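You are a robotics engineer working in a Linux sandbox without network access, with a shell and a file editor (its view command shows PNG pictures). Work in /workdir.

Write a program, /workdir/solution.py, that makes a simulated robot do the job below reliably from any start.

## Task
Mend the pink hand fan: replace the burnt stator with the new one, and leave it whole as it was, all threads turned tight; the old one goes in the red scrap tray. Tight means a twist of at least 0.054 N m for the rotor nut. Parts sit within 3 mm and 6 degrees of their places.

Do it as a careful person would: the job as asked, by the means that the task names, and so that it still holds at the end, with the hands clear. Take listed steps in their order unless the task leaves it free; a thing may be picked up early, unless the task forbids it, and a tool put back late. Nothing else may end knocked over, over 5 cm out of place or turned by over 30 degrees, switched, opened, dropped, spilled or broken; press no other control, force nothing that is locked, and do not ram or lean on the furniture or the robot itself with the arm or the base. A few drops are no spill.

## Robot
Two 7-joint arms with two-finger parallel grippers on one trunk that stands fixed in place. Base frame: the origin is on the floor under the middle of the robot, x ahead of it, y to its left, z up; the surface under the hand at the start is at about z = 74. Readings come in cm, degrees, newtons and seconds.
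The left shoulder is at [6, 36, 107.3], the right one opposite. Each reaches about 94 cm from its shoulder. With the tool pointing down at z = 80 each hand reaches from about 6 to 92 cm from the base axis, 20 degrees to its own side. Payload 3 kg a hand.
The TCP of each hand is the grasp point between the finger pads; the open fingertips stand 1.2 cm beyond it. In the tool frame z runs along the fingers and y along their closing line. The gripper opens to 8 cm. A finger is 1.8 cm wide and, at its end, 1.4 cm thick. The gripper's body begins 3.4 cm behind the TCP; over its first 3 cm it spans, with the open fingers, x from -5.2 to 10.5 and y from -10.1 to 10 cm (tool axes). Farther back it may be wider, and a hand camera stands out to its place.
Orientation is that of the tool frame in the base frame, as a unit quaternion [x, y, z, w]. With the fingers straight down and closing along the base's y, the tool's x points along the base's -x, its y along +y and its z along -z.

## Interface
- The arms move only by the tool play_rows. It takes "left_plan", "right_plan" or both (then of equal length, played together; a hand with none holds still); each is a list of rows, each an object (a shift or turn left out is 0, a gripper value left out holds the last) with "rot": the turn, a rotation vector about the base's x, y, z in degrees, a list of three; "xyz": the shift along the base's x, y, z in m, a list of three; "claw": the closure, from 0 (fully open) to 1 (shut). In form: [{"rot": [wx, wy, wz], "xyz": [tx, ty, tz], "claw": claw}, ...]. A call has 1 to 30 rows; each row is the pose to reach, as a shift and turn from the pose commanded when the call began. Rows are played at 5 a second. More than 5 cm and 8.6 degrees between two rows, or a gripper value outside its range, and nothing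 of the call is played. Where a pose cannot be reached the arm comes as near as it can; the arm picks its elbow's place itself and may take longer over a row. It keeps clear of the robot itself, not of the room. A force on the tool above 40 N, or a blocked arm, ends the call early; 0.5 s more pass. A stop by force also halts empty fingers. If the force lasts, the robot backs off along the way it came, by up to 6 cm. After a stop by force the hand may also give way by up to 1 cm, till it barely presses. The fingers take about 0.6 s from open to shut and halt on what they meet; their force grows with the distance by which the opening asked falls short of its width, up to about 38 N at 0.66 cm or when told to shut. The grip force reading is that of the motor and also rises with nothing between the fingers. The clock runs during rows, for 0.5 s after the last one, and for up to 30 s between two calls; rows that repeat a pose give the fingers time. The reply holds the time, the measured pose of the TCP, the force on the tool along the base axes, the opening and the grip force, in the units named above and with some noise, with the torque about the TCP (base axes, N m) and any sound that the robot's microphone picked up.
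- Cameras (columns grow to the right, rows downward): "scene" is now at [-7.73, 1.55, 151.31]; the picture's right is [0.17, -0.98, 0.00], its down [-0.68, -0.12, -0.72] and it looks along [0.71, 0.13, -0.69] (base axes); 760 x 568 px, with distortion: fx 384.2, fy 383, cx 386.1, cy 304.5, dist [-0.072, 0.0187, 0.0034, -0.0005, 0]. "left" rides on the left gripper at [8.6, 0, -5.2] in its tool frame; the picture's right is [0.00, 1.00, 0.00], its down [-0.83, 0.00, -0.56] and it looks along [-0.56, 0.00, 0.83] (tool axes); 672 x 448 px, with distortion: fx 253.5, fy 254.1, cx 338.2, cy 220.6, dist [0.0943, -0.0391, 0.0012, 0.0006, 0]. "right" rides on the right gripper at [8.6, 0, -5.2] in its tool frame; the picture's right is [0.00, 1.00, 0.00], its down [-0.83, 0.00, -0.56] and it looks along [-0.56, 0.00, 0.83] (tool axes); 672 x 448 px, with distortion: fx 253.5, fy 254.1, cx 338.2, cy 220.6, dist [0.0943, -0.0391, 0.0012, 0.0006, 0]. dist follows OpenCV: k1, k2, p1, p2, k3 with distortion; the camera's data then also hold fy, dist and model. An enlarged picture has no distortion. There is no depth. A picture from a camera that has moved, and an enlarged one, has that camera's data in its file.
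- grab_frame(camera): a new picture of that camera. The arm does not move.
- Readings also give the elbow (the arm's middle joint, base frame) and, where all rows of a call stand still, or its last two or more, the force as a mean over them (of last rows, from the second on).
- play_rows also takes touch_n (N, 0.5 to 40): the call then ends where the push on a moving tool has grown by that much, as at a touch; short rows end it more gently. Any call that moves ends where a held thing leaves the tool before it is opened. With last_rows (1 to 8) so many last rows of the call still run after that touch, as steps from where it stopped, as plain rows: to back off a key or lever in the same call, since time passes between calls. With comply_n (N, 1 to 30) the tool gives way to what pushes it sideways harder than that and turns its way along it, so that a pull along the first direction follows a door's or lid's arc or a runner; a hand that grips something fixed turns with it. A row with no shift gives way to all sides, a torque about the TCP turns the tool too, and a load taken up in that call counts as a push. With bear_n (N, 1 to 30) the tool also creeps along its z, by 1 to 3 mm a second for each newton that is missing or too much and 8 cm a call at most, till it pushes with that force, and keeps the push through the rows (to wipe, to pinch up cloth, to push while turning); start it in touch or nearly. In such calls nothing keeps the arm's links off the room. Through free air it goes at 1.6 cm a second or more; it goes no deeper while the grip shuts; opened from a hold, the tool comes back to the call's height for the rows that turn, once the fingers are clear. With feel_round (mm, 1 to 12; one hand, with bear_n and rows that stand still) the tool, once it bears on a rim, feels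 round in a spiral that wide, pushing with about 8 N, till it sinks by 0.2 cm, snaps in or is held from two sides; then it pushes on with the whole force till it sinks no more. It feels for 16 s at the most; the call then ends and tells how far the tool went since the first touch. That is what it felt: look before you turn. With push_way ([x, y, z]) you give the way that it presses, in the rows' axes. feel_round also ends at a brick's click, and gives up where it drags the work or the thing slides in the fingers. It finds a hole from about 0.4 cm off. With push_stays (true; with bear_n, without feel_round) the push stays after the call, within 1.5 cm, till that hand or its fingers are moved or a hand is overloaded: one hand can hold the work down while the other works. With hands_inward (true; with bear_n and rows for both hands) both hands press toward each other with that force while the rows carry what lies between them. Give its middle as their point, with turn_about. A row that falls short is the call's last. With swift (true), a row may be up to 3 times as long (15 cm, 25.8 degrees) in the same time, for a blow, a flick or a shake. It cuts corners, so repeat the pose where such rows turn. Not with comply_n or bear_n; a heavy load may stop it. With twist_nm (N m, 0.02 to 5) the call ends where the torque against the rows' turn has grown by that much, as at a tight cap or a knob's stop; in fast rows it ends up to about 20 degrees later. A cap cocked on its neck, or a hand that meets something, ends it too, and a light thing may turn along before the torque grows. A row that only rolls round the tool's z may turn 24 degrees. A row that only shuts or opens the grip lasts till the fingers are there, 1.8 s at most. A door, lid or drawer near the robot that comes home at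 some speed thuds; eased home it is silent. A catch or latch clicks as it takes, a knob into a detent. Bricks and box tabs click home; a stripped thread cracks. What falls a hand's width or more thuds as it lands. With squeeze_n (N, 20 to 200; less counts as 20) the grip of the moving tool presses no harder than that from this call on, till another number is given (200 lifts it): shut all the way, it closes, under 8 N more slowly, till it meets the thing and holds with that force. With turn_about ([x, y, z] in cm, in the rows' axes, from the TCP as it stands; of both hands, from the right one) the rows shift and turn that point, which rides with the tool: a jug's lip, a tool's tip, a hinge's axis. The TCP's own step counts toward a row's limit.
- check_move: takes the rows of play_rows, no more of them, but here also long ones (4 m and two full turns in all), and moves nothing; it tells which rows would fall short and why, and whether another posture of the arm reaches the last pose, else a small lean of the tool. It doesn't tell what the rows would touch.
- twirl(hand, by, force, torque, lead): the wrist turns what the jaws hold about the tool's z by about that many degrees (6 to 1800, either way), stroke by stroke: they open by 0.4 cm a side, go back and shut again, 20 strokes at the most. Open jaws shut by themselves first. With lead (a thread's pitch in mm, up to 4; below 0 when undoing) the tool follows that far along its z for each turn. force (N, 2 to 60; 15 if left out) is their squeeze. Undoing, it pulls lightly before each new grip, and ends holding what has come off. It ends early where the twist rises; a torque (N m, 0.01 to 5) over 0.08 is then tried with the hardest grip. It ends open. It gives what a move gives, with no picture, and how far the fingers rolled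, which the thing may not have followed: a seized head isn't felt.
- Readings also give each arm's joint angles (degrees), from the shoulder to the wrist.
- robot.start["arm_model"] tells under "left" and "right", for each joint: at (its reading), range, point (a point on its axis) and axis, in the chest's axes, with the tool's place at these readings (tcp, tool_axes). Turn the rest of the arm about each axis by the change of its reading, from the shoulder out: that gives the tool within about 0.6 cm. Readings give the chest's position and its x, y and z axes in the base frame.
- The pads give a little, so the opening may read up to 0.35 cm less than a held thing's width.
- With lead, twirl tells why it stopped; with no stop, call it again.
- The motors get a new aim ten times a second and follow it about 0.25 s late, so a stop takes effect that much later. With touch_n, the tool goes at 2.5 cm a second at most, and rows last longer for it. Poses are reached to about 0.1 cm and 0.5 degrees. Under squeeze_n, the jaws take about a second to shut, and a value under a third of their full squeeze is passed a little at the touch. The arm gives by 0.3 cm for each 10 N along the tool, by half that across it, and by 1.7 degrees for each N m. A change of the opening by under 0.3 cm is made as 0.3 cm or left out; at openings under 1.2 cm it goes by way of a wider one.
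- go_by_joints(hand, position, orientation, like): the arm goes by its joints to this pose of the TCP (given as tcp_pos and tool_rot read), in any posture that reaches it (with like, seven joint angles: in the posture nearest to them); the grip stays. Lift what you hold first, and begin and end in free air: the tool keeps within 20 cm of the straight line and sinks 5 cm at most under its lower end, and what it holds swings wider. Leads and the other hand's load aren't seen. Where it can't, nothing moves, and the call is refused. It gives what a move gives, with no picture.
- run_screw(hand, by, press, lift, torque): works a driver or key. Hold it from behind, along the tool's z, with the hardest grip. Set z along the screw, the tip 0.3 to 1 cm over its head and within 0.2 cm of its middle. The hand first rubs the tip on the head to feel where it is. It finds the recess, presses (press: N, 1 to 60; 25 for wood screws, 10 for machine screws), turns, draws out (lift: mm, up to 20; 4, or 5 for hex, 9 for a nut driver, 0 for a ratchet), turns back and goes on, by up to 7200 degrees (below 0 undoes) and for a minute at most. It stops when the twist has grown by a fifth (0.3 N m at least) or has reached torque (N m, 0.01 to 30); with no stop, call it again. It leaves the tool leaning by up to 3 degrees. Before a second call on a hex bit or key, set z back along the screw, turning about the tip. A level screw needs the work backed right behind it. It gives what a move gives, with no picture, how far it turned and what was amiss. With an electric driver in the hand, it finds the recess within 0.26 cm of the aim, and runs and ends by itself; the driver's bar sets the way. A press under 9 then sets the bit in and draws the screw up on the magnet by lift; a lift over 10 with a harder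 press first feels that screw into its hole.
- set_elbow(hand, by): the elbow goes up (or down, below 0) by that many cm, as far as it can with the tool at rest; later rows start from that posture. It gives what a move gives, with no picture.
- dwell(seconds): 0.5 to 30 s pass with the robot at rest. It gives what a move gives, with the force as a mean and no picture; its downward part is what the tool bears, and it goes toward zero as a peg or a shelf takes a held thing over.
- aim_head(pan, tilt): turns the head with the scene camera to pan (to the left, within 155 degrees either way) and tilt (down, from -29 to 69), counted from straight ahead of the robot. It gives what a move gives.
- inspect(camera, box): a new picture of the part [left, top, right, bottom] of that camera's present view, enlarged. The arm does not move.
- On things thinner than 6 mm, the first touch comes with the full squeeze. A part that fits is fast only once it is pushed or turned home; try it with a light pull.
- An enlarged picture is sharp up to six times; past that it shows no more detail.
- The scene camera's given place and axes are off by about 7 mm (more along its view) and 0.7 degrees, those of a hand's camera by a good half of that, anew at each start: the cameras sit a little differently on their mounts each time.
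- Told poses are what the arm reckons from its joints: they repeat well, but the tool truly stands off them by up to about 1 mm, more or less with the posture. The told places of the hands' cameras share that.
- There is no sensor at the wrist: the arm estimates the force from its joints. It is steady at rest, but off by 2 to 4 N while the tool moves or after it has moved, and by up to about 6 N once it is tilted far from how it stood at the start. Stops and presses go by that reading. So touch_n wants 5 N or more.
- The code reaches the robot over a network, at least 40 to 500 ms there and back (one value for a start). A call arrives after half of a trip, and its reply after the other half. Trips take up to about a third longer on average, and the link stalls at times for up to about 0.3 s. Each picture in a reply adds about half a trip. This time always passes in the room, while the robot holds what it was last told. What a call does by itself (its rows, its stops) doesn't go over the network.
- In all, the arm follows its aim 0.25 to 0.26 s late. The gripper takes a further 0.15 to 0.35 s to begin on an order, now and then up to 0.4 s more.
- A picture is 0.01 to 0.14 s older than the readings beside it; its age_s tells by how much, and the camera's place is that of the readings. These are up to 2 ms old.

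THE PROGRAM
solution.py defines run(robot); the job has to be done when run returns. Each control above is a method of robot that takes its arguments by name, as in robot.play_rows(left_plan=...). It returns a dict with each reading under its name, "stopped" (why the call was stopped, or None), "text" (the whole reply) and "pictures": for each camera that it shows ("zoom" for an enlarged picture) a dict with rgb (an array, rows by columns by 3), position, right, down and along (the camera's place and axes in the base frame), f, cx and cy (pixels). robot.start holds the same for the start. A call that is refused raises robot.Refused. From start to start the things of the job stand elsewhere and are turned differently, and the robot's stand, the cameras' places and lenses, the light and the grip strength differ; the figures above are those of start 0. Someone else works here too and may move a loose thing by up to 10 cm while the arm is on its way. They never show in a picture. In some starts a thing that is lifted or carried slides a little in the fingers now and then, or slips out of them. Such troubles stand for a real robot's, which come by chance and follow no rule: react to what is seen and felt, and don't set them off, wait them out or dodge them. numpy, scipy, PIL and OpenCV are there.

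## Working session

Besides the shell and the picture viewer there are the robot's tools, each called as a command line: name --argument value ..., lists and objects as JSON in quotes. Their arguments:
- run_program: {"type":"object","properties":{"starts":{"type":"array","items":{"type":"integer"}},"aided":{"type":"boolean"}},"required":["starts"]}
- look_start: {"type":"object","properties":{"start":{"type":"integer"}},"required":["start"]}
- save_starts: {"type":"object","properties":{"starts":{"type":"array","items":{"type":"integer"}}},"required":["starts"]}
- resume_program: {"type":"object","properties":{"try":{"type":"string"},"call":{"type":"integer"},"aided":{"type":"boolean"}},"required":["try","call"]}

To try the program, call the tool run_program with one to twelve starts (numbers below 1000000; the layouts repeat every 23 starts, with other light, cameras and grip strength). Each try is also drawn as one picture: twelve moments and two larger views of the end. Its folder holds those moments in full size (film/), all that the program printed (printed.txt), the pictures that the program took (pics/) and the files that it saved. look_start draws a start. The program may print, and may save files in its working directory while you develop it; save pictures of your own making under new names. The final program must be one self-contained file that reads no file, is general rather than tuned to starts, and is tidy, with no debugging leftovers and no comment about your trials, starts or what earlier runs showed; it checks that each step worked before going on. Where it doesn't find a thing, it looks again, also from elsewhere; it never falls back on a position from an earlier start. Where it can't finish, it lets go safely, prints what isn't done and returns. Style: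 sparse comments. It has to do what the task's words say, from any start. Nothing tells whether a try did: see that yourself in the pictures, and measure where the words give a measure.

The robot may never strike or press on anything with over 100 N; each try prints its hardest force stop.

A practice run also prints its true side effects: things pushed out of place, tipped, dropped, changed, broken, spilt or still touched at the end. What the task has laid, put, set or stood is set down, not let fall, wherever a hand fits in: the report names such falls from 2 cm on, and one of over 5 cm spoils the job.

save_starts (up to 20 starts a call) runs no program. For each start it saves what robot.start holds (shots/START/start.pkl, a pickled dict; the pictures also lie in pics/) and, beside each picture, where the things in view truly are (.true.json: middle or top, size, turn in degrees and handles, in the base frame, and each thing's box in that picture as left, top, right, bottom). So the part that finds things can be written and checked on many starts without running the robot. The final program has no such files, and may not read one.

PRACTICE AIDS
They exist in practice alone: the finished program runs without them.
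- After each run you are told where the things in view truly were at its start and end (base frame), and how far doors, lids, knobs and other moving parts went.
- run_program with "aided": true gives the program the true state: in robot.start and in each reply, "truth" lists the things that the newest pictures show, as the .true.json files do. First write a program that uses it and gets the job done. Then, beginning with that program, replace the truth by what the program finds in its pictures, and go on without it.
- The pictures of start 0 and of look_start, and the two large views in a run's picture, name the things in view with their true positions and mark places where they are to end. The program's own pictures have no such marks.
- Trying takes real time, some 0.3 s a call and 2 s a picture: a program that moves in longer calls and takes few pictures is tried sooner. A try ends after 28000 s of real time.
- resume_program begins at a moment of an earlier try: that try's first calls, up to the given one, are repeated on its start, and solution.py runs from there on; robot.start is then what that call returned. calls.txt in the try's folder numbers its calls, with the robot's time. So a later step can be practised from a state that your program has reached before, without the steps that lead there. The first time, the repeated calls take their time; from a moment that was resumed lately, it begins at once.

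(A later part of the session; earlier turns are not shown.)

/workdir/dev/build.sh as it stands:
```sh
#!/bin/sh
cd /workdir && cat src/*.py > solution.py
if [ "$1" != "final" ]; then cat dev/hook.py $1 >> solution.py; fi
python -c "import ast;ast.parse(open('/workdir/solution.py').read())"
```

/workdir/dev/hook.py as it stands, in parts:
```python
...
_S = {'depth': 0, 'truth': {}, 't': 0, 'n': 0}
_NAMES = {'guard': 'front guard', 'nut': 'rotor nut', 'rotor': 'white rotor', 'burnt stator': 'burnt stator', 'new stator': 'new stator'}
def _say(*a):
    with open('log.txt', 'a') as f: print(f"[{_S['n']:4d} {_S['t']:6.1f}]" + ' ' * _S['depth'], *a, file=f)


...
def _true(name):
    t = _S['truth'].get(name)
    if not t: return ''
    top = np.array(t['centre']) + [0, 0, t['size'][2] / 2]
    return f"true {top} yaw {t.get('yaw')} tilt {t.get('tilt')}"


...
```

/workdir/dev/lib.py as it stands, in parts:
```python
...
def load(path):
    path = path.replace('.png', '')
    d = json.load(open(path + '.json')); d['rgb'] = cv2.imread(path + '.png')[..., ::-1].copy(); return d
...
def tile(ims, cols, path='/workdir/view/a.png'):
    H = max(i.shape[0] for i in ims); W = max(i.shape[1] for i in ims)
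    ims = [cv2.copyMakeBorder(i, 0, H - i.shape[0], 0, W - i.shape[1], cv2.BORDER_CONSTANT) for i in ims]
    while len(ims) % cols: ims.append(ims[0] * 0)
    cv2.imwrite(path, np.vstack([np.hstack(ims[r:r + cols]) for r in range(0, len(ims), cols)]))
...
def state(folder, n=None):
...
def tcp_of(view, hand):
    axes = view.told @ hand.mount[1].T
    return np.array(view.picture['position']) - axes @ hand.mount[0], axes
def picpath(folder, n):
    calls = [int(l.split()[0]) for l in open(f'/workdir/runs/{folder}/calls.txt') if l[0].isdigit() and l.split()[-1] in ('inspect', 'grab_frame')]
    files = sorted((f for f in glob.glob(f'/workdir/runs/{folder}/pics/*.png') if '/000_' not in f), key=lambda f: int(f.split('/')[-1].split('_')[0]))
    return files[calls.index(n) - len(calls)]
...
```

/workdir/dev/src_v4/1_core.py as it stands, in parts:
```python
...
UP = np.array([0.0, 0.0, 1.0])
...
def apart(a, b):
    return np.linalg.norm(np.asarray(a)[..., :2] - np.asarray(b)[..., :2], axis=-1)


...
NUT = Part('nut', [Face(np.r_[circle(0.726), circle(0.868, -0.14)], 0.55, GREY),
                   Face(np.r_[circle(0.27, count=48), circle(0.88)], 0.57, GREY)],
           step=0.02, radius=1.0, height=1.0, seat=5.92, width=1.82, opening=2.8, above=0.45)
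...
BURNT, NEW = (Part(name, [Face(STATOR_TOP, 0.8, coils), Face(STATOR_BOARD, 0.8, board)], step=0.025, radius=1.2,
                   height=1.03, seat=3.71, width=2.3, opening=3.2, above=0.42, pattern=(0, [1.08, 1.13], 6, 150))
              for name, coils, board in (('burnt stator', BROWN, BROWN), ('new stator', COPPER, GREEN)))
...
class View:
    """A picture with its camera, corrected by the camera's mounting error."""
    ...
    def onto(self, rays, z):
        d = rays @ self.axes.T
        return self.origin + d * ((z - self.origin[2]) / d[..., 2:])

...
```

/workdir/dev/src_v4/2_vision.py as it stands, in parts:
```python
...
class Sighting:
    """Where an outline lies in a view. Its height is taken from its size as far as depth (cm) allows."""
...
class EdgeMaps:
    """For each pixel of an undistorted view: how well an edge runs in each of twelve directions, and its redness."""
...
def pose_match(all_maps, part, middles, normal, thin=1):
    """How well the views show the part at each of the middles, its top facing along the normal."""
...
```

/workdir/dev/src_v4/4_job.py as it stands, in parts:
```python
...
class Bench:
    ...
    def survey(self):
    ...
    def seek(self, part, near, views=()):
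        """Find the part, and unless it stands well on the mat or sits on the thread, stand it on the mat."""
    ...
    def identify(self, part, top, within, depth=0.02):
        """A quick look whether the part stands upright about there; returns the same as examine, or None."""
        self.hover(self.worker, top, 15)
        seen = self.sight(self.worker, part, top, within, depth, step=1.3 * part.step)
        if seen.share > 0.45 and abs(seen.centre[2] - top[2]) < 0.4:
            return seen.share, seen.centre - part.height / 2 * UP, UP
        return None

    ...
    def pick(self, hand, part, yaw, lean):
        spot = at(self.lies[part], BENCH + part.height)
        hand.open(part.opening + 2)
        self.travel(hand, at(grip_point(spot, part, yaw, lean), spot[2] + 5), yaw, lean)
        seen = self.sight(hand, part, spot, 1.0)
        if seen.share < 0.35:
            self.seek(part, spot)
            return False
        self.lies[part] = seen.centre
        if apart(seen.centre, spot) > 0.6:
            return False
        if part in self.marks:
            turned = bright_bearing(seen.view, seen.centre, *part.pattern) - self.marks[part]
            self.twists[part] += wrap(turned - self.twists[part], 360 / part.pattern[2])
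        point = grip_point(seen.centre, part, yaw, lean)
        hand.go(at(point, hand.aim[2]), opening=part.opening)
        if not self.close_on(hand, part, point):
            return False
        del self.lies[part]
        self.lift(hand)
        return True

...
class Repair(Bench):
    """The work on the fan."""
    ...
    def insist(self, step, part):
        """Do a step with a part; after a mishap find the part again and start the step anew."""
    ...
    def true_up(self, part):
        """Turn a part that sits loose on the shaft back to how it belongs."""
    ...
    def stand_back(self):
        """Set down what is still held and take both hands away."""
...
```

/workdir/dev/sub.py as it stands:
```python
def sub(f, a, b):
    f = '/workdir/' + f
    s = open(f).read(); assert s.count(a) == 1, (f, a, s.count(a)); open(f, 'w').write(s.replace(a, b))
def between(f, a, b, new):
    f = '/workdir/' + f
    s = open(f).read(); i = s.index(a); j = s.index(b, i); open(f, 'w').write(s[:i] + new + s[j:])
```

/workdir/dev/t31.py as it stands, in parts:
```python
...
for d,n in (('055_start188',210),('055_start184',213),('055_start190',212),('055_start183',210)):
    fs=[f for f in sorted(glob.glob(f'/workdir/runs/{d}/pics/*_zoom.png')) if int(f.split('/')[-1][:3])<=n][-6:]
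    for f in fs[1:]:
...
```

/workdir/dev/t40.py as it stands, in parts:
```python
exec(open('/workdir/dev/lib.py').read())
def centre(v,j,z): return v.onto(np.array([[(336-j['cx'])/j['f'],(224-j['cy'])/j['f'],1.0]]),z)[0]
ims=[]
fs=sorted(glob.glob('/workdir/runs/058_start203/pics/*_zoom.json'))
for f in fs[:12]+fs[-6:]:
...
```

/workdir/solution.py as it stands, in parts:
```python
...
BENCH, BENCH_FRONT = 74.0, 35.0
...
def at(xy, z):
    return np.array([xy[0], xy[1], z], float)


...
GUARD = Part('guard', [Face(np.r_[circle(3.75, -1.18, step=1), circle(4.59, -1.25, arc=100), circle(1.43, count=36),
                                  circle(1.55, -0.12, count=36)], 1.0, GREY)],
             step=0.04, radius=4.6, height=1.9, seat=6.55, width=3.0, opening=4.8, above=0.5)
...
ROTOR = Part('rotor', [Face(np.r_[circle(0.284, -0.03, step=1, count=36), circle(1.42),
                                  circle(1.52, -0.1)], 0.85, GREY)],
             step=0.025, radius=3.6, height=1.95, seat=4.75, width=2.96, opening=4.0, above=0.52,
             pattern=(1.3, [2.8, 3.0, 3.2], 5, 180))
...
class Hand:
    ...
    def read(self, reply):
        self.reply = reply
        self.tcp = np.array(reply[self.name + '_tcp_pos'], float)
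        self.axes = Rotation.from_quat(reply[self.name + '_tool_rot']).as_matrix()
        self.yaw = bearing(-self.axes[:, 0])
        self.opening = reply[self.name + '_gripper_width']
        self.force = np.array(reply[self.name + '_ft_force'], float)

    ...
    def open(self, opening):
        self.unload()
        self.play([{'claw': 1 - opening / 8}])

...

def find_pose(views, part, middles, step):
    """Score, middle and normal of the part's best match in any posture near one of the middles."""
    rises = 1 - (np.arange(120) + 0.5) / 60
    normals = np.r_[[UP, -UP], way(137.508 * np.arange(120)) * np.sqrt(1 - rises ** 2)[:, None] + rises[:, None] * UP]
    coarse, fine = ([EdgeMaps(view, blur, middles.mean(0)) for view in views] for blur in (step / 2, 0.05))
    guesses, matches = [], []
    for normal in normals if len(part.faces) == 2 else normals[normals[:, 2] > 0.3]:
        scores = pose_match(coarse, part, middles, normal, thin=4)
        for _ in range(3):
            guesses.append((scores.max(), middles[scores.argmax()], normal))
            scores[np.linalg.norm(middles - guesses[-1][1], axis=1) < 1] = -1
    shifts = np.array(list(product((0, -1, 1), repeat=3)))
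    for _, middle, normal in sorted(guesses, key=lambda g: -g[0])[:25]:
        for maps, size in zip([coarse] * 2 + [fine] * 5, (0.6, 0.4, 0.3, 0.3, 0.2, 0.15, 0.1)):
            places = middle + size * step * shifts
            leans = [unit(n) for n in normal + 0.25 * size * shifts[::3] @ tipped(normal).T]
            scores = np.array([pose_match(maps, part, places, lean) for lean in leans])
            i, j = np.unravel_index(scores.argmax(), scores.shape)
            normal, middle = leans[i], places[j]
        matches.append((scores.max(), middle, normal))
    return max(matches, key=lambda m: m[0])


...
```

View /workdir/view/a.png

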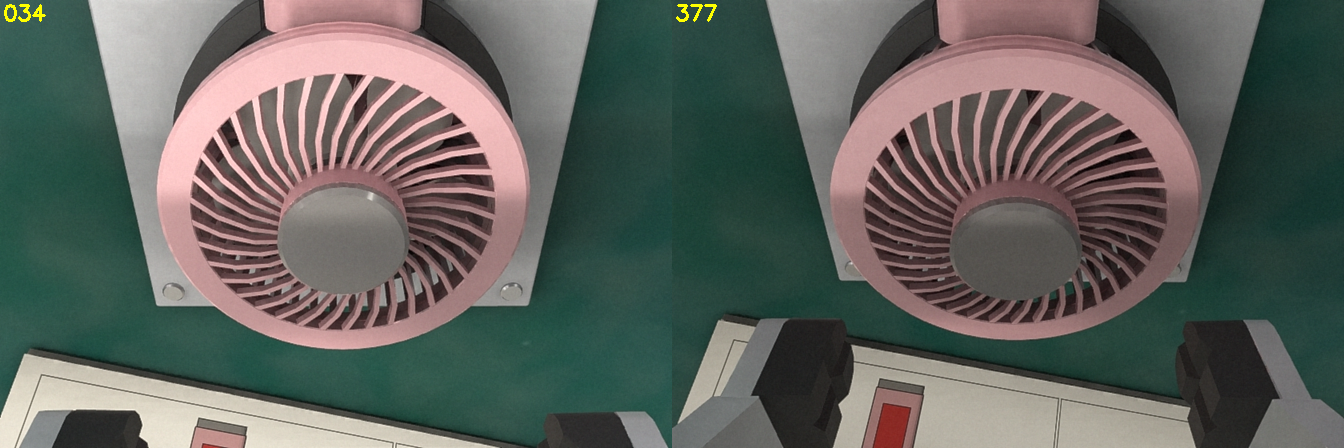

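run_program --starts '[204,205,206,207,208,209,210,211,212,213,214,215]'

```text
start 204: the program ran to its end; ended at 706 s after 348 calls; force stops 0; side effects: none; picture: runs/059_start204/film.png
truly, at the start (base frame, cm): new stator middle [62.7, 13.8, 74.6], turned -85.0 degrees; white rotor middle [74.2, 1.0, 77.8], turned -90.0 degrees; front guard middle [74.0, 1.0, 79.6], turned -90.0 degrees; rework scrap top [72.0, -24.0, 74.4], turned -90.0 degrees; red scrap tray middle [72.0, -24.0, 75.5], turned -90.0 degrees; pink hand fan middle [69.8, 1.0, 77.2], turned -90.0 degrees; spare part peg middle [68.0, 18.0, 74.6], turned -90.0 degrees
truly, at the end (base frame, cm): new stator middle [74.0, 1.2, 77.2], turned -150.0 degrees; white rotor middle [74.1, 1.2, 77.8], turned -89.0 degrees; front guard middle [74.0, 1.2, 79.6], turned -89.0 degrees; burnt stator middle [72.0, -24.0, 74.9], turned -90.0 degrees; rework scrap top [72.0, -24.0, 74.4], turned -90.0 degrees; red scrap tray middle [72.0, -24.0, 75.5], turned -90.0 degrees; spare part peg middle [68.0, 18.0, 74.6], turned -90.0 degrees
The fan is mended.

start 205: the program ran to its end; ended at 688 s after 348 calls; force stops 0; side effects: none; picture: runs/059_start205/film.png
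truly, at the start (base frame, cm): new stator middle [70.0, -3.4, 74.6], turned 62.0 degrees; white rotor middle [74.2, 6.0, 77.8], turned -90.0 degrees; front guard middle [74.0, 6.0, 79.6], turned -90.0 degrees; rework scrap top [72.0, -19.0, 74.4], turned -90.0 degrees; red scrap tray middle [72.0, -19.0, 75.5], turned -90.0 degrees; spare part peg middle [68.0, 23.0, 74.6], turned -90.0 degrees; pink hand fan middle [69.8, 6.0, 77.2], turned -90.0 degrees
truly, at the end (base frame, cm): white rotor middle [74.0, 6.0, 77.8], turned -90.0 degrees; rotor nut middle [73.8, 6.0, 79.4], turned 143.0 degrees; front guard middle [73.8, 6.0, 79.6], turned -81.0 degrees; burnt stator middle [71.9, -18.9, 74.9], turned -106.0 degrees; rework scrap top [71.9, -19.0, 74.4], turned -90.0 degrees; spare part peg middle [68.0, 23.0, 74.6], turned -90.0 degrees
The fan is mended.

start 206: the program ran to its end; ended at 643 s after 317 calls; force stops 0; side effects: none; picture: runs/059_start206/film.png
truly, at the start (base frame, cm): new stator middle [48.0, 5.5, 74.6], turned 176.0 degrees; white rotor middle [69.2, 6.0, 77.8], turned -90.0 degrees; front guard middle [69.0, 6.0, 79.6], turned -90.0 degrees; rework scrap top [67.0, -19.0, 74.4], turned -90.0 degrees; pink hand fan middle [64.8, 6.0, 77.2], turned -90.0 degrees; red scrap tray middle [67.0, -19.0, 75.5], turned -90.0 degrees; spare part peg middle [63.0, 23.0, 74.6], turned -90.0 degrees
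truly, at the end (base frame, cm): white rotor middle [69.0, 5.8, 77.8], turned -91.0 degrees; front guard middle [68.9, 5.8, 79.6], turned -90.0 degrees; burnt stator middle [66.5, -19.3, 74.9], turned -106.0 degrees; rework scrap top [67.0, -19.0, 74.4], turned -90.0 degrees; spare part peg middle [63.0, 23.0, 74.6], turned -90.0 degrees; red scrap tray middle [67.0, -19.0, 75.5], turned -90.0 degrees
The fan is mended.

start 207: the program ran to its end; ended at 744 s after 321 calls; force stops 0; side effects: none; picture: runs/059_start207/film.png
truly, at the start (base frame, cm): new stator middle [55.9, 39.3, 74.6], turned -10.0 degrees; white rotor middle [74.2, 16.0, 77.8], turned -90.0 degrees; front guard middle [74.0, 16.0, 79.6], turned -90.0 degrees; rework scrap top [72.0, -9.0, 74.4], turned -90.0 degrees; spare part peg middle [68.0, 33.0, 74.6], turned -90.0 degrees; pink hand fan middle [69.8, 16.0, 77.2], turned -90.0 degrees
truly, at the end (base frame, cm): white rotor middle [74.0, 15.9, 77.8], turned -90.0 degrees; front guard middle [73.8, 15.9, 79.6], turned -90.0 degrees; burnt stator middle [71.3, -9.1, 74.9], turned -91.0 degrees; rework scrap top [72.0, -9.0, 74.4], turned -90.0 degrees; spare part peg middle [68.0, 33.0, 74.6], turned -90.0 degrees; pink hand fan middle [69.7, 15.9, 77.2], turned -90.0 degrees
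The fan is mended.

start 208: the program ran to its end; ended at 830 s after 405 calls; force stops 0; side effects: none; picture: runs/059_start208/film.png
truly, at the start (base frame, cm): new stator middle [51.5, 24.4, 74.6], turned -130.0 degrees; white rotor middle [69.2, 6.0, 77.8], turned -90.0 degrees; front guard middle [69.0, 6.0, 79.6], turned -90.0 degrees; rework scrap top [67.0, -19.0, 74.4], turned -90.0 degrees; red scrap tray middle [67.0, -19.0, 75.5], turned -90.0 degrees; spare part peg middle [63.0, 23.0, 74.6], turned -90.0 degrees; pink hand fan middle [64.8, 6.0, 77.2], turned -90.0 degrees; leaflet middle [90.9, 12.8, 87.3], turned -88.0 degrees
truly, at the end (base frame, cm): new stator middle [69.1, 5.8, 77.2], turned -152.0 degrees; white rotor middle [69.3, 5.8, 77.8], turned -91.0 degrees; rotor nut middle [69.1, 5.8, 79.4], turned 85.0 degrees; front guard middle [69.1, 5.8, 79.6], turned -85.0 degrees; burnt stator middle [66.3, -19.0, 74.9], turned -105.0 degrees; rework scrap top [67.0, -19.0, 74.4], turned -90.0 degrees; spare part peg middle [63.0, 23.0, 74.6], turned -90.0 degrees; red scrap tray middle [67.0, -19.0, 75.5], turned -90.0 degrees
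Trying again: the new stator slipped out of the fingers.
The fan is mended.

start 209: the program ran to its end; ended at 651 s after 329 calls; force stops 0; side effects: none; picture: runs/059_start209/film.png
truly, at the start (base frame, cm): new stator middle [89.5, 10.0, 74.6], turned -126.0 degrees; white rotor middle [79.2, 16.0, 77.8], turned -90.0 degrees; front guard middle [79.0, 16.0, 79.6], turned -90.0 degrees; rework scrap top [77.0, -9.0, 74.4], turned -90.0 degrees; pink hand fan middle [74.9, 16.0, 77.2], turned -90.0 degrees; spare part peg middle [73.0, 33.0, 74.6], turned -90.0 degrees; red scrap tray middle [77.0, -9.0, 75.5], turned -90.0 degrees
truly, at the end (base frame, cm): new stator middle [78.8, 16.0, 77.2], turned -148.0 degrees; white rotor middle [78.9, 16.0, 77.8], turned -90.0 degrees; rotor nut middle [78.8, 16.0, 79.4], turned 126.0 degrees; front guard middle [78.8, 16.0, 79.6], turned -89.0 degrees; burnt stator middle [76.5, -9.0, 74.9], turned -90.0 degrees; rework scrap top [76.9, -9.0, 74.4], turned -90.0 degrees; spare part peg middle [73.0, 33.0, 74.6], turned -90.0 degrees
The fan is mended.

start 210: the program ran to its end; ended at 955 s after 472 calls; force stops 0; side effects: none; picture: runs/059_start210/film.png
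truly, at the start (base frame, cm): new stator middle [81.6, 7.2, 74.6], turned -165.0 degrees; white rotor middle [79.2, -4.0, 77.8], turned -90.0 degrees; front guard middle [79.0, -4.0, 79.6], turned -90.0 degrees; rework scrap top [77.0, -29.0, 74.4], turned -90.0 degrees; spare part peg middle [73.0, 13.0, 74.6], turned -90.0 degrees; pink hand fan middle [74.8, -4.0, 77.2], turned -90.0 degrees
truly, at the end (base frame, cm): new stator middle [78.8, -4.1, 77.2], turned -31.0 degrees; white rotor middle [78.9, -4.0, 77.8], turned -89.0 degrees; front guard middle [78.8, -4.0, 79.6], turned -90.0 degrees; burnt stator middle [77.3, -29.0, 74.9], turned -89.0 degrees; rework scrap top [77.0, -29.0, 74.4], turned -90.0 degrees
Trying again: the new stator slipped out of the fingers.
Trying again: the new stator does not go on.
The fan is mended.

start 211: the program ran to its end; ended at 642 s after 321 calls; force stops 0; side effects: none; picture: runs/059_start211/film.png
truly, at the start (base frame, cm): new stator middle [71.0, -6.4, 74.6], turned 40.0 degrees; white rotor middle [69.2, 6.0, 77.8], turned -90.0 degrees; front guard middle [69.0, 6.0, 79.6], turned -90.0 degrees; rework scrap top [67.0, -19.0, 74.4], turned -90.0 degrees; red scrap tray middle [67.0, -19.0, 75.5], turned -90.0 degrees; pink hand fan middle [64.8, 6.0, 77.2], turned -90.0 degrees; spare part peg middle [63.0, 23.0, 74.6], turned -90.0 degrees
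truly, at the end (base frame, cm): new stator middle [68.9, 6.0, 77.2], turned 89.0 degrees; white rotor middle [69.1, 5.9, 77.8], turned -91.0 degrees; front guard middle [68.9, 5.9, 79.6], turned -90.0 degrees; burnt stator middle [66.5, -19.0, 74.9], turned -105.0 degrees; rework scrap top [67.0, -19.0, 74.4], turned -90.0 degrees; spare part peg middle [63.0, 23.0, 74.6], turned -90.0 degrees; red scrap tray middle [67.0, -19.0, 75.5], turned -90.0 degrees
The fan is mended.

start 212: the program ran to its end; ended at 673 s after 325 calls; force stops 0; side effects: none; picture: runs/059_start212/film.png
truly, at the start (base frame, cm): new stator middle [46.8, 23.4, 74.6], turned 37.0 degrees; white rotor middle [69.2, 6.0, 77.8], turned -90.0 degrees; front guard middle [69.0, 6.0, 79.6], turned -90.0 degrees; rework scrap top [67.0, -19.0, 74.4], turned -90.0 degrees; spare part peg middle [63.0, 23.0, 74.6], turned -90.0 degrees; pink hand fan middle [64.8, 6.0, 77.2], turned -90.0 degrees; red scrap tray middle [67.0, -19.0, 75.5], turned -90.0 degrees
truly, at the end (base frame, cm): new stator middle [68.8, 5.9, 77.2], turned 30.0 degrees; white rotor middle [69.0, 5.9, 77.8], turned -91.0 degrees; rotor nut middle [68.8, 5.9, 79.4], turned 158.0 degrees; front guard middle [68.8, 5.9, 79.6], turned -90.0 degrees; burnt stator middle [66.4, -19.0, 74.9], turned -105.0 degrees; rework scrap top [67.0, -19.0, 74.4], turned -90.0 degrees; spare part peg middle [63.0, 23.0, 74.6], turned -90.0 degrees; red scrap tray middle [67.0, -19.0, 75.5], turned -90.0 degrees
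The fan is mended.

start 213: the program ran to its end; ended at 642 s after 316 calls; force stops 0; side effects: none; picture: runs/059_start213/film.png
truly, at the start (base frame, cm): new stator middle [70.2, -1.9, 74.6], turned 76.0 degrees; white rotor middle [74.2, 11.0, 77.8], turned -90.0 degrees; front guard middle [74.0, 11.0, 79.6], turned -90.0 degrees; rework scrap top [72.0, -14.0, 74.4], turned -90.0 degrees; red scrap tray middle [72.0, -14.0, 75.5], turned -90.0 degrees; spare part peg middle [68.0, 28.0, 74.6], turned -90.0 degrees; pink hand fan middle [69.9, 11.0, 77.2], turned -90.0 degrees
truly, at the end (base frame, cm): new stator middle [74.0, 10.8, 77.2], turned 28.0 degrees; white rotor middle [74.2, 10.8, 77.8], turned -90.0 degrees; front guard middle [74.0, 10.9, 79.6], turned -90.0 degrees; burnt stator middle [71.2, -14.1, 74.9], turned -92.0 degrees; rework scrap top [72.0, -14.0, 74.4], turned -90.0 degrees; spare part peg middle [68.0, 28.0, 74.6], turned -90.0 degrees
The fan is mended.

start 214: the program ran to its end; ended at 670 s after 324 calls; force stops 0; side effects: none; picture: runs/059_start214/film.png
truly, at the start (base frame, cm): new stator middle [80.9, 23.0, 74.6], turned -135.0 degrees; white rotor middle [79.2, 11.0, 77.8], turned -90.0 degrees; front guard middle [79.0, 11.0, 79.6], turned -90.0 degrees; rework scrap top [77.0, -14.0, 74.4], turned -90.0 degrees; red scrap tray middle [77.0, -14.0, 75.5], turned -90.0 degrees; pink hand fan middle [74.9, 11.0, 77.2], turned -90.0 degrees; spare part peg middle [73.0, 28.0, 74.6], turned -90.0 degrees
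truly, at the end (base frame, cm): new stator middle [78.9, 11.2, 77.2], turned -149.0 degrees; white rotor middle [79.0, 11.1, 77.8], turned -89.0 degrees; rotor nut middle [78.9, 11.1, 79.4], turned 149.0 degrees; front guard middle [78.9, 11.1, 79.6], turned -90.0 degrees; burnt stator middle [75.6, -13.2, 74.9], turned -89.0 degrees; rework scrap top [77.0, -14.0, 74.4], turned -90.0 degrees; spare part peg middle [73.0, 28.0, 74.6], turned -90.0 degrees
The fan is mended.

start 215: the program ran to its end; ended at 721 s after 339 calls; force stops 0; side effects: none; picture: runs/059_start215/film.png
truly, at the start (base frame, cm): new stator middle [53.2, 16.2, 74.6], turned -8.0 degrees; white rotor middle [64.2, 6.0, 77.8], turned -90.0 degrees; front guard middle [64.0, 6.0, 79.6], turned -90.0 degrees; rework scrap top [62.0, -19.0, 74.4], turned -90.0 degrees; red scrap tray middle [62.0, -19.0, 75.5], turned -90.0 degrees; spare part peg middle [58.0, 23.0, 74.6], turned -90.0 degrees; pink hand fan middle [59.8, 6.0, 77.2], turned -90.0 degrees
truly, at the end (base frame, cm): white rotor middle [64.0, 5.9, 77.8], turned -91.0 degrees; front guard middle [63.8, 5.9, 79.6], turned -90.0 degrees; burnt stator middle [62.2, -19.0, 74.9], turned -91.0 degrees; rework scrap top [62.0, -19.0, 74.4], turned -90.0 degrees; spare part peg middle [58.0, 23.0, 74.6], turned -90.0 degrees; red scrap tray middle [62.0, -19.0, 75.5], turned -90.0 degrees
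The fan is mended.
```

```bash
cd /workdir; md5sum solution.py runs/058_start192/solution.py runs/059_start215/solution.py; cat > dev/t41.py <<'EOF'
exec(open('/workdir/dev/lib.py').read())
ims=[]
for d in sorted(glob.glob('/workdir/runs/05[89]_start*')):
    P=[(f,json.load(open(f))) for f in sorted(glob.glob(d+'/pics/*_zoom.json'))]
    high=[i for i,(f,j) in enumerate(P) if 91.5<j['position'][2]<93 and j['f']>1300]
    low=[i for i,(f,j) in enumerate(P) if 88.7<j['position'][2]<89.8]
    nut=[i for i in low if P[i][1]['f']>1100][-1]
    row=[]
    for i in (high[-1],nut,len(P)-1):
        im=cv2.imread(P[i][0][:-5]+'.png')[:,112:560]
        row.append(cv2.resize(im,(140,140),interpolation=cv2.INTER_AREA))
    im=np.hstack(row); cv2.putText(im,d[-3:],(3,14),0,0.5,(0,255,255),2); ims.append(im)
tile(ims,4)
ims=[]
for f in sorted(glob.glob('/workdir/runs/059_start210/pics/*.png')):
    if 170<=int(f.split('/')[-1][:3])<=400:
        im=cv2.resize(cv2.imread(f),(210,140),interpolation=cv2.INTER_AREA); cv2.putText(im,f.split('/')[-1][:3],(3,14),0,0.5,(0,255,255),1); ims.append(im)
tile(ims[:48],8,'/workdir/view/b.png')
EOF
python dev/t41.py
```

```text
f1817a32d94b6fdacb7d9166f63a2027  solution.py
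f1817a32d94b6fdacb7d9166f63a2027  runs/058_start192/solution.py
f1817a32d94b6fdacb7d9166f63a2027  runs/059_start215/solution.py
```

View /workdir/view/a.png

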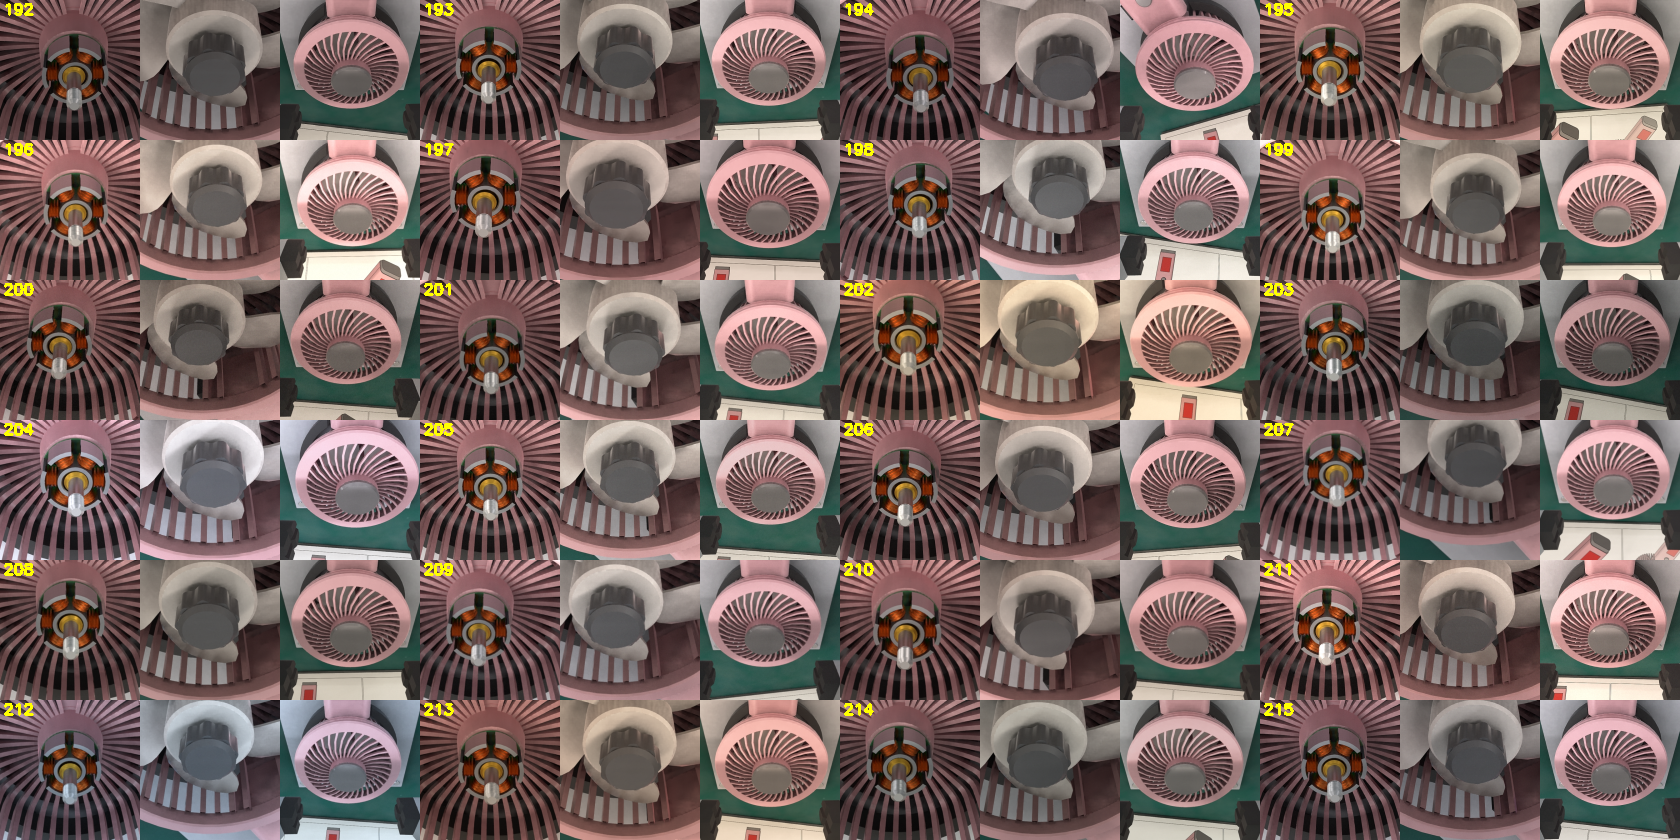

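View /workdir/view/b.png

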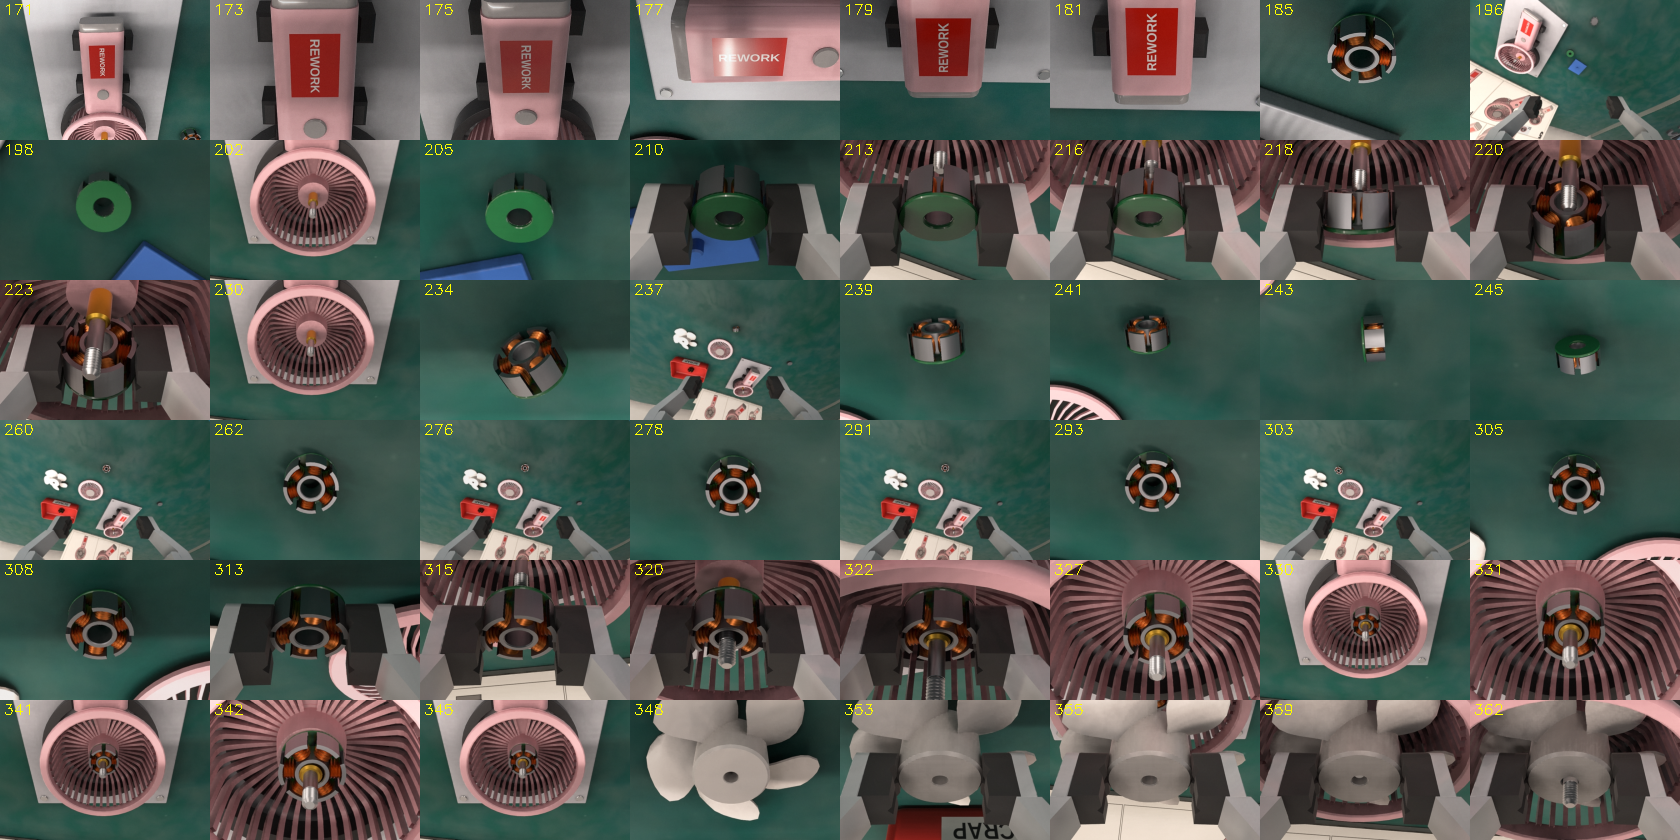

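```bash
cd /workdir; cat > dev/t42.py <<'EOF'
exec(open('/workdir/dev/lib.py').read())
def scores(view,centre,part):
    maps,middle=[EdgeMaps(view,0.05,centre)],centre[None]-part.height/2*UP
    return float(pose_match(maps,part,middle,UP)[0]),float(pose_match(maps,part,middle,-UP)[0])
rows=[]
for f in sorted(glob.glob('/workdir/runs/0[3-5]*/log.txt')):
    d=f.split('/')[-2]; txt=open(f).read()
    if 'survey' not in txt or 'share' not in txt or int(d[:3])<36: continue
    calls=[int(l.split()[0]) for l in open(f[:-7]+'calls.txt') if 'inspect' in l]
    pics=sorted(glob.glob(f[:-7]+'pics/*_zoom.png'))
    if len(calls)!=len(pics): continue
    try: job=state(d)
    except Exception: continue
    hand=ctx=None
    for l in txt.splitlines():
        m=re.match(r'\[.*?\] +(pick|identify) (\w+)',l)
        if m: ctx=m.group(1); hand={h.name:h for h in job.hands}.get(m.group(2),job.worker); continue
        m=re.match(r'\[ *(\d+) .*= sight <\[(.*?)\] share (\S+) score \S+> (nut|new stator) true \[(.*?)\] yaw \S+ tilt (\S+)',l)
        if m and ctx and int(m.group(1)) in calls and float(m.group(3))>0.25:
            c=np.array(m.group(2).split(),float); t=np.array(m.group(5).split(),float)
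            if apart(c,t)<0.7:
                part=NUT if m.group(4)=='nut' else NEW
                v=View(load(pics[calls.index(int(m.group(1)))]),hand.error)
                rows.append((part.name,ctx,float(m.group(6)) if m.group(6)!='None' else 0,float(m.group(3)),*scores(v,c,part),d,int(m.group(1))))
        if '= sight' in l: ctx=None
pickle.dump(rows,open('/tmp/rows.pkl','wb'))
for name in ('nut','new stator'):
    up=[r for r in rows if r[0]==name and r[2]<10]
    print(name,'upright',len(up),'share pct',np.percentile([r[3] for r in up],[0,5,50]).round(2),'margin pct',np.percentile([r[4]-r[5] for r in up],[0,2,10,50]).round(2))
    for r in sorted(up,key=lambda r:r[4]-r[5])[:4]: print('   low',r[1:4],round(r[4],2),round(r[5],2),r[6:])
    for r in rows:
        if r[0]==name and r[2]>=10: print('   tilted',r[1:4],round(r[4],2),round(r[5],2),r[6:])
def centre(v,j,z): return v.onto(np.array([[(336-j['cx'])/j['f'],(224-j['cy'])/j['f'],1.0]]),z)[0]
for n in (185,198,205,262,308):
    f=f'/workdir/runs/059_start210/pics/{n}_zoom'; j=json.load(open(f+'.json')); v=View(load(f))
    s=Sighting(v,NEW.outline,centre(v,j,75.03),1.5,0.5,step=0.03); print(210,n,round(s.share,2),np.round(scores(v,s.centre,NEW),2))
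EOF
time OMP_NUM_THREADS=1 python dev/t42.py
```

```text
nut upright 93 share pct [0.54 0.64 0.81] margin pct [0.13 0.14 0.16 0.19]
   low ('identify', 0.0, 0.83) 0.38 0.26 ('051_start155', 126)
   low ('identify', 0.0, 0.88) 0.39 0.26 ('057_start171', 205)
   low ('identify', 0.0, 0.85) 0.35 0.21 ('050_start147', 124)
   low ('identify', 0.0, 0.83) 0.33 0.19 ('051_start152', 121)
   tilted ('identify', 180.0, 0.26) 0.32 0.4 ('057_start171', 133)
   tilted ('identify', 90.0, 0.34) 0.28 0.12 ('057_start171', 154)
   tilted ('identify', 180.0, 0.27) 0.26 0.17 ('057_start178', 128)
   tilted ('identify', 180.0, 0.31) 0.25 0.14 ('057_start178', 146)
   tilted ('identify', 90.0, 0.3) 0.3 0.19 ('057_start178', 381)
new stator upright 190 share pct [0.29 0.57 0.76] margin pct [0.19 0.21 0.28 0.41]
   low ('identify', 0.0, 0.73) 0.23 0.04 ('050_start145', 256)
   low ('identify', 0.0, 0.89) 0.25 0.05 ('036_start122', 22)
   low ('pick', 0.0, 0.83) 0.22 0.01 ('053_start163', 135)
   low ('identify', 0.0, 0.88) 0.25 0.04 ('048_start145', 22)
210 185 0.77 [ 0.36 -0.1 ]
210 198 0.47 [-0.19  0.44]
210 205 0.48 [-0.15  0.42]
210 262 0.76 [ 0.3  -0.01]
210 308 0.74 [ 0.38 -0.04]
real	1m20.214s
user	1m11.834s
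sys	0m5.591s
```

```bash
cd /workdir; cp solution.py dev/solution_v4.py; python - <<'EOF'
exec(open('dev/sub.py').read())
import glob
f=[p for p in glob.glob('src/*.py') if 'def find_pose' in open(p).read()][0]
sub(f,'''def find_pose(views''','''def upside_down(seen, part):
    """Whether the sighting fits the part's underside better than its top, where that matters."""
    if part not in (NUT, NEW):
        return False
    maps, middle = [EdgeMaps(seen.view, 0.05, seen.centre)], seen.centre[None] - part.height / 2 * UP
    return pose_match(maps, part, middle, -UP)[0] > pose_match(maps, part, middle, UP)[0]


def find_pose(views''')
sub('src/4_job.py','''        if seen.share > 0.45 and abs(seen.centre[2] - top[2]) < 0.4:''','''        if seen.share > 0.45 and abs(seen.centre[2] - top[2]) < 0.4 and not upside_down(seen, part):''')
sub('src/4_job.py','''        if seen.share < 0.35:
            self.seek(part, spot)''','''        if seen.share < 0.35 or upside_down(seen, part):
            self.seek(part, spot)''')
EOF
cat > dev/xinv.py <<'EOF'

def experiment(robot):
    now = robot.start
    robot.start = pickle.load(open('/workdir/shots/210/start.pkl', 'rb'))
    job = Repair(robot)
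    for h in job.hands:
        h.read(now); h.aim, h.aim_axes, h.angles = h.tcp, h.axes, np.array([h.yaw, 0., 0.])
    robot.grab_frame(camera='scene')
    _say(_true('new stator'))
    for p in (GUARD, NUT, ROTOR):
        t = _S['truth'].get(_NAMES[p.name])
        if t: job.lies[p] = at(t['centre'], BENCH + p.height)
    job.fitted = []
    job.find_axis_real = True
    job.survey()
    job.insist(job.fit, NEW)
    job.true_up(NEW)
    job.stand_back()
EOF
dev/build.sh dev/xinv.py; grep -n "grab_frame" runs/059_start210/calls.txt; ls runs/059_start210/pics | grep -v zoom | grep png
```

```text
17:17 28.9 s grab_frame
19:19 34.7 s grab_frame
132:132 281.2 s grab_frame
162:162 344.6 s grab_frame
199:199 415.1 s grab_frame
220:220 473.5 s grab_frame
234:234 512.9 s grab_frame
248:248 552.8 s grab_frame
259:259 582.6 s grab_frame
000_left.png
000_right.png
000_scene.png
021_right.png
024_right.png
163_right.png
196_right.png
237_right.png
260_right.png
276_right.png
291_right.png
303_right.png
```

save_starts --starts '[210]'

```text
shots/210: start.pkl, pics/000_scene.true.json, pics/000_right.true.json, pics/000_left.true.json
```

resume_program --try "059_start210" --call 162 --aided true

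```text
start 210: the program ran to its end; ended at 554 s after 91 calls; force stops 0; side effects: none; picture: runs/061_start210/film.png
truly, at the start (base frame, cm): new stator middle [81.6, 7.2, 74.6], turned -165.0 degrees; white rotor middle [79.2, -4.0, 77.8], turned -90.0 degrees; front guard middle [79.0, -4.0, 79.6], turned -90.0 degrees; rework scrap top [77.0, -29.0, 74.4], turned -90.0 degrees; spare part peg middle [73.0, 13.0, 74.6], turned -90.0 degrees; pink hand fan middle [74.8, -4.0, 77.2], turned -90.0 degrees
truly, at the end (base frame, cm): new stator middle [79.0, -3.8, 77.2], turned 31.0 degrees; white rotor middle [63.1, -31.9, 75.0], turned -89.0 degrees; rotor nut middle [59.0, 8.1, 74.5], turned 66.0 degrees; front guard middle [63.0, -19.9, 75.0], turned -90.0 degrees; burnt stator middle [77.3, -29.0, 74.9], turned -89.0 degrees; rework scrap top [77.0, -29.0, 74.4], turned -90.0 degrees
```

```bash
cd /workdir; d=$(ls -d runs/060*); cut -c1-170 $d/log.txt | grep -v "unexplained\|rim <" | head -80
```

```text
ls: cannot access 'runs/060*': No such file or directory
cut: /log.txt: No such file or directory
```

```bash
cd /workdir; cut -c1-170 runs/061_start210/log.txt | grep -v "unexplained\|rim <" | head -80
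```

```text
[   1    0.0] true [69.8   7.8  75.05] yaw 46.0 tilt 180
[   1    0.0] survey
[   1    0.0]  find_fan
[   2  349.6]  = find_fan ([68.75 -3.   78.4 ], 0) 
[   2  349.6]  calibrate right [68.75 -3.   78.4 ] 0
[  15  370.5]  = calibrate ([69.15 -4.01 78.4 ], 1.08) 
[  19  378.4]  seek_tray [78.95 -3.82 78.4 ] (view, view)
[  19  378.4]  seek new stator [78.95 -3.82 78.4 ] (view, view)
[  19  378.4]   scour new stator [78.95 -3.82 78.4 ] (view, view)
[  20  379.6]    identify new stator [69.75  7.98 75.03] 1.50
[  22  382.1]     = sight <[69.85  7.82 75.03] share 0.46 score 0.36> new stator true [69.8   7.8  75.05] yaw 46.0 tilt 180
[  22  382.1]    = identify  true [69.8   7.8  75.05] yaw 46.0 tilt 180
[  22  382.1]    examine new stator [69.75  7.98 74.52] 2.50
[  28  393.2]     pose 0.58 [69.86  7.81 74.4 ] tilt 178 to -43
[  28  393.2]    = examine (0.58, [69.86  7.81 74.4 ], [ 0.02 -0.02 -1.  ]) true [69.8   7.8  75.05] yaw 46.0 tilt 180
[  28  393.2]   = scour ([69.86  7.81 74.4 ], [ 0.02 -0.02 -1.  ]) 
[  28  393.2]   set_upright new stator [69.86  7.81 74.4 ] [ 0.02 -0.02 -1.  ]
[  28  393.2]    righting left (-8.90, [69.86  7.81 75.61], -42.69, 30, -50)
[  28  393.2]    righting right (-8.90, [69.86  7.81 75.61], -42.69, 30, -50)
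[  34  424.6]    park right
[  36  435.2]       ! stopped in row 25 (right hand): touch  [51.51, -18.31, 75.5] [-0.7, -1.9, 0.6]
[  38  437.1]   = set_upright [ 50.95 -17.82  75.03] 
[  38  437.1]   scour new stator [ 50.95 -17.82  75.03] ()
[  41  443.9]    identify new stator [ 50.55 -18.02  75.03] 1.50
[  43  446.2]     = sight <[ 51.21 -17.72  75.03] share 0.18 score 0.05> new stator true [ 50.8  -17.9   75.75] yaw 47.0 tilt 90
[  43  446.2]    = identify  true [ 50.8  -17.9   75.75] yaw 47.0 tilt 90
[  43  446.2]    examine new stator [ 50.55 -18.02  74.52] 2.50
[  49  457.2]     pose 0.44 [ 50.81 -17.85  75.08] tilt 94 to 136
[  49  457.2]    = examine (0.44, [ 50.81 -17.85  75.08], [-0.72  0.69 -0.07]) true [ 50.8  -17.9   75.75] yaw 47.0 tilt 90
[  49  457.2]   = scour ([ 50.81 -17.85  75.08], [-0.72  0.69 -0.07]) 
[  49  457.2]   set_upright new stator [ 50.81 -17.85  75.08] [-0.72  0.69 -0.07]
[  49  457.2]    righting left (-2.13, [ 50.81 -17.86  75.66], -43.51, 30, -50.00)
[  49  457.2]    righting right (-2.13, [ 50.81 -17.86  75.66], -43.51, 30, -50.00)
[  55  484.2]    park right
[  57  493.9]       ! stopped in row 25 (right hand): touch  [51.5, -18.26, 75.5] [0.2, -1.7, 1.9]
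[  59  496.0]   = set_upright [ 50.95 -17.82  75.03] 
[  59  496.0]   scour new stator [ 50.95 -17.82  75.03] ()
[  62  502.8]    identify new stator [ 51.15 -17.82  75.03] 1.50
[  64  505.2]     = sight <[ 51.19 -17.9   75.04] share 0.71 score 0.65> new stator true [ 51.2  -18.    75.15] yaw 35.0 tilt 0
[  64  505.2]    = identify (0.71, [ 51.19 -17.9   74.52], [0. 0. 1.]) true [ 51.2  -18.    75.15] yaw 35.0 tilt 0
[  64  505.2]   = scour ([ 51.19 -17.9   74.52], [0. 0. 1.]) 
[  64  505.2] = survey  right axis [78.95 -3.82 78.4 ] head 1.1 err [ 0.18 -0.19  0.19 -0.22 -0.06 -0.06] tray (array([ 77.05, -28.92,  74.  ]), 90.0) fixed [(array([103.
[  64  505.2] fit new stator
[  64  505.2]  bring new stator 60
[  67  511.0]   = find_axis <[78.88 -3.85 78.99] share 0.99 score 0.76> [78.88 -3.85 78.99] true [74.8 -3.9 79.6] yaw -89.0 tilt 0
[  67  511.0]   fetch right new stator
[  67  511.0]    pick right new stator 1.08 0
[  70  516.4]     = sight <[ 51.2  -17.92  75.05] share 0.55 score 0.63> new stator true [ 51.2  -18.    75.15] yaw 35.0 tilt 0
[  74  525.0]    = pick True 
[  75  525.0]    = sight <[ 51.12 -17.89  77.06] share 0.68 score 0.60> new stator true [ 51.2  -17.9   77.05] yaw 35.0 tilt 0
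[  75  525.0]   = in_hand 77.06 held [0.12 0.02 0.35]
[  77  530.4]    = sight <[78.95 -3.82 81.47] share 0.69 score 0.54> new stator true [79.   -3.9  81.45] yaw 31.0 tilt 0
[  77  530.4]   = in_hand 81.47 held [0.13 0.02 0.35]
[  78  531.7]  slide_on new stator 77.71
[  80  539.4]     ! stopped in row 16 (right hand): touch  [79.05, -3.87, 78.15] [-0.5, 0.6, 1.0]
[  81  539.4]    = sight <[78.94 -3.87 77.75] share 0.64 score 0.43> new stator true [79.   -3.9  77.75] yaw 31.0 tilt 0
[  81  539.4]   = in_hand 77.75 held [0.11 0.02 0.36]
[  81  539.4]  = slide_on  tcp [79.05 -3.9  78.11] f [-0.5  0.6  1. ]
[  86  545.1]   = sight <[78.96 -3.78 77.76] share 0.65 score 0.42> new stator true [79.   -3.8  77.75] yaw 31.0 tilt 0
[  86  545.1]  = seated True 
[  86  545.1] true_up new stator
[  89  548.0]  = find_axis <[78.96 -3.84 79.02] share 0.98 score 0.75> [78.96 -3.84 79.02] true [74.8 -3.9 79.6] yaw -89.0 tilt 0
[  90  548.0]  = sight <[79.03 -3.81 77.72] share 0.64 score 0.41> new stator true [79.   -3.8  77.75] yaw 31.0 tilt 0
[  90  548.0] stand_back
[  91  553.8] FINAL front gua [-15.9 -16.1  75. ] -1 t0 | rotor nut [-19.9  11.9  74.5] 155 t0 | white rot [-15.8 -28.1  75. ] 0 t0 | burnt sta [ -1.6 -25.2  74.9] 0 t0 |
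[  91  553.8] END
```

```bash
cd /workdir; dev/build.sh final; cp -r src dev/src_v5; md5sum solution.py; diff dev/solution_v4.py solution.py; awk 'length>120' solution.py; grep -c "truth\|pickle" solution.py
```

```text
4ef6b5cdace4ec67a84b3162f09ce961  solution.py
556a557,564
> def upside_down(seen, part):
>     """Whether the sighting fits the part's underside better than its top, where that matters."""
>     if part not in (NUT, NEW):
>         return False
>     maps, middle = [EdgeMaps(seen.view, 0.05, seen.centre)], seen.centre[None] - part.height / 2 * UP
>     return pose_match(maps, part, middle, -UP)[0] > pose_match(maps, part, middle, UP)[0]
> 
> 
910c918
<         if seen.share > 0.45 and abs(seen.centre[2] - top[2]) < 0.4:
---
>         if seen.share > 0.45 and abs(seen.centre[2] - top[2]) < 0.4 and not upside_down(seen, part):
996c1004
<         if seen.share < 0.35:
---
>         if seen.share < 0.35 or upside_down(seen, part):
0
```

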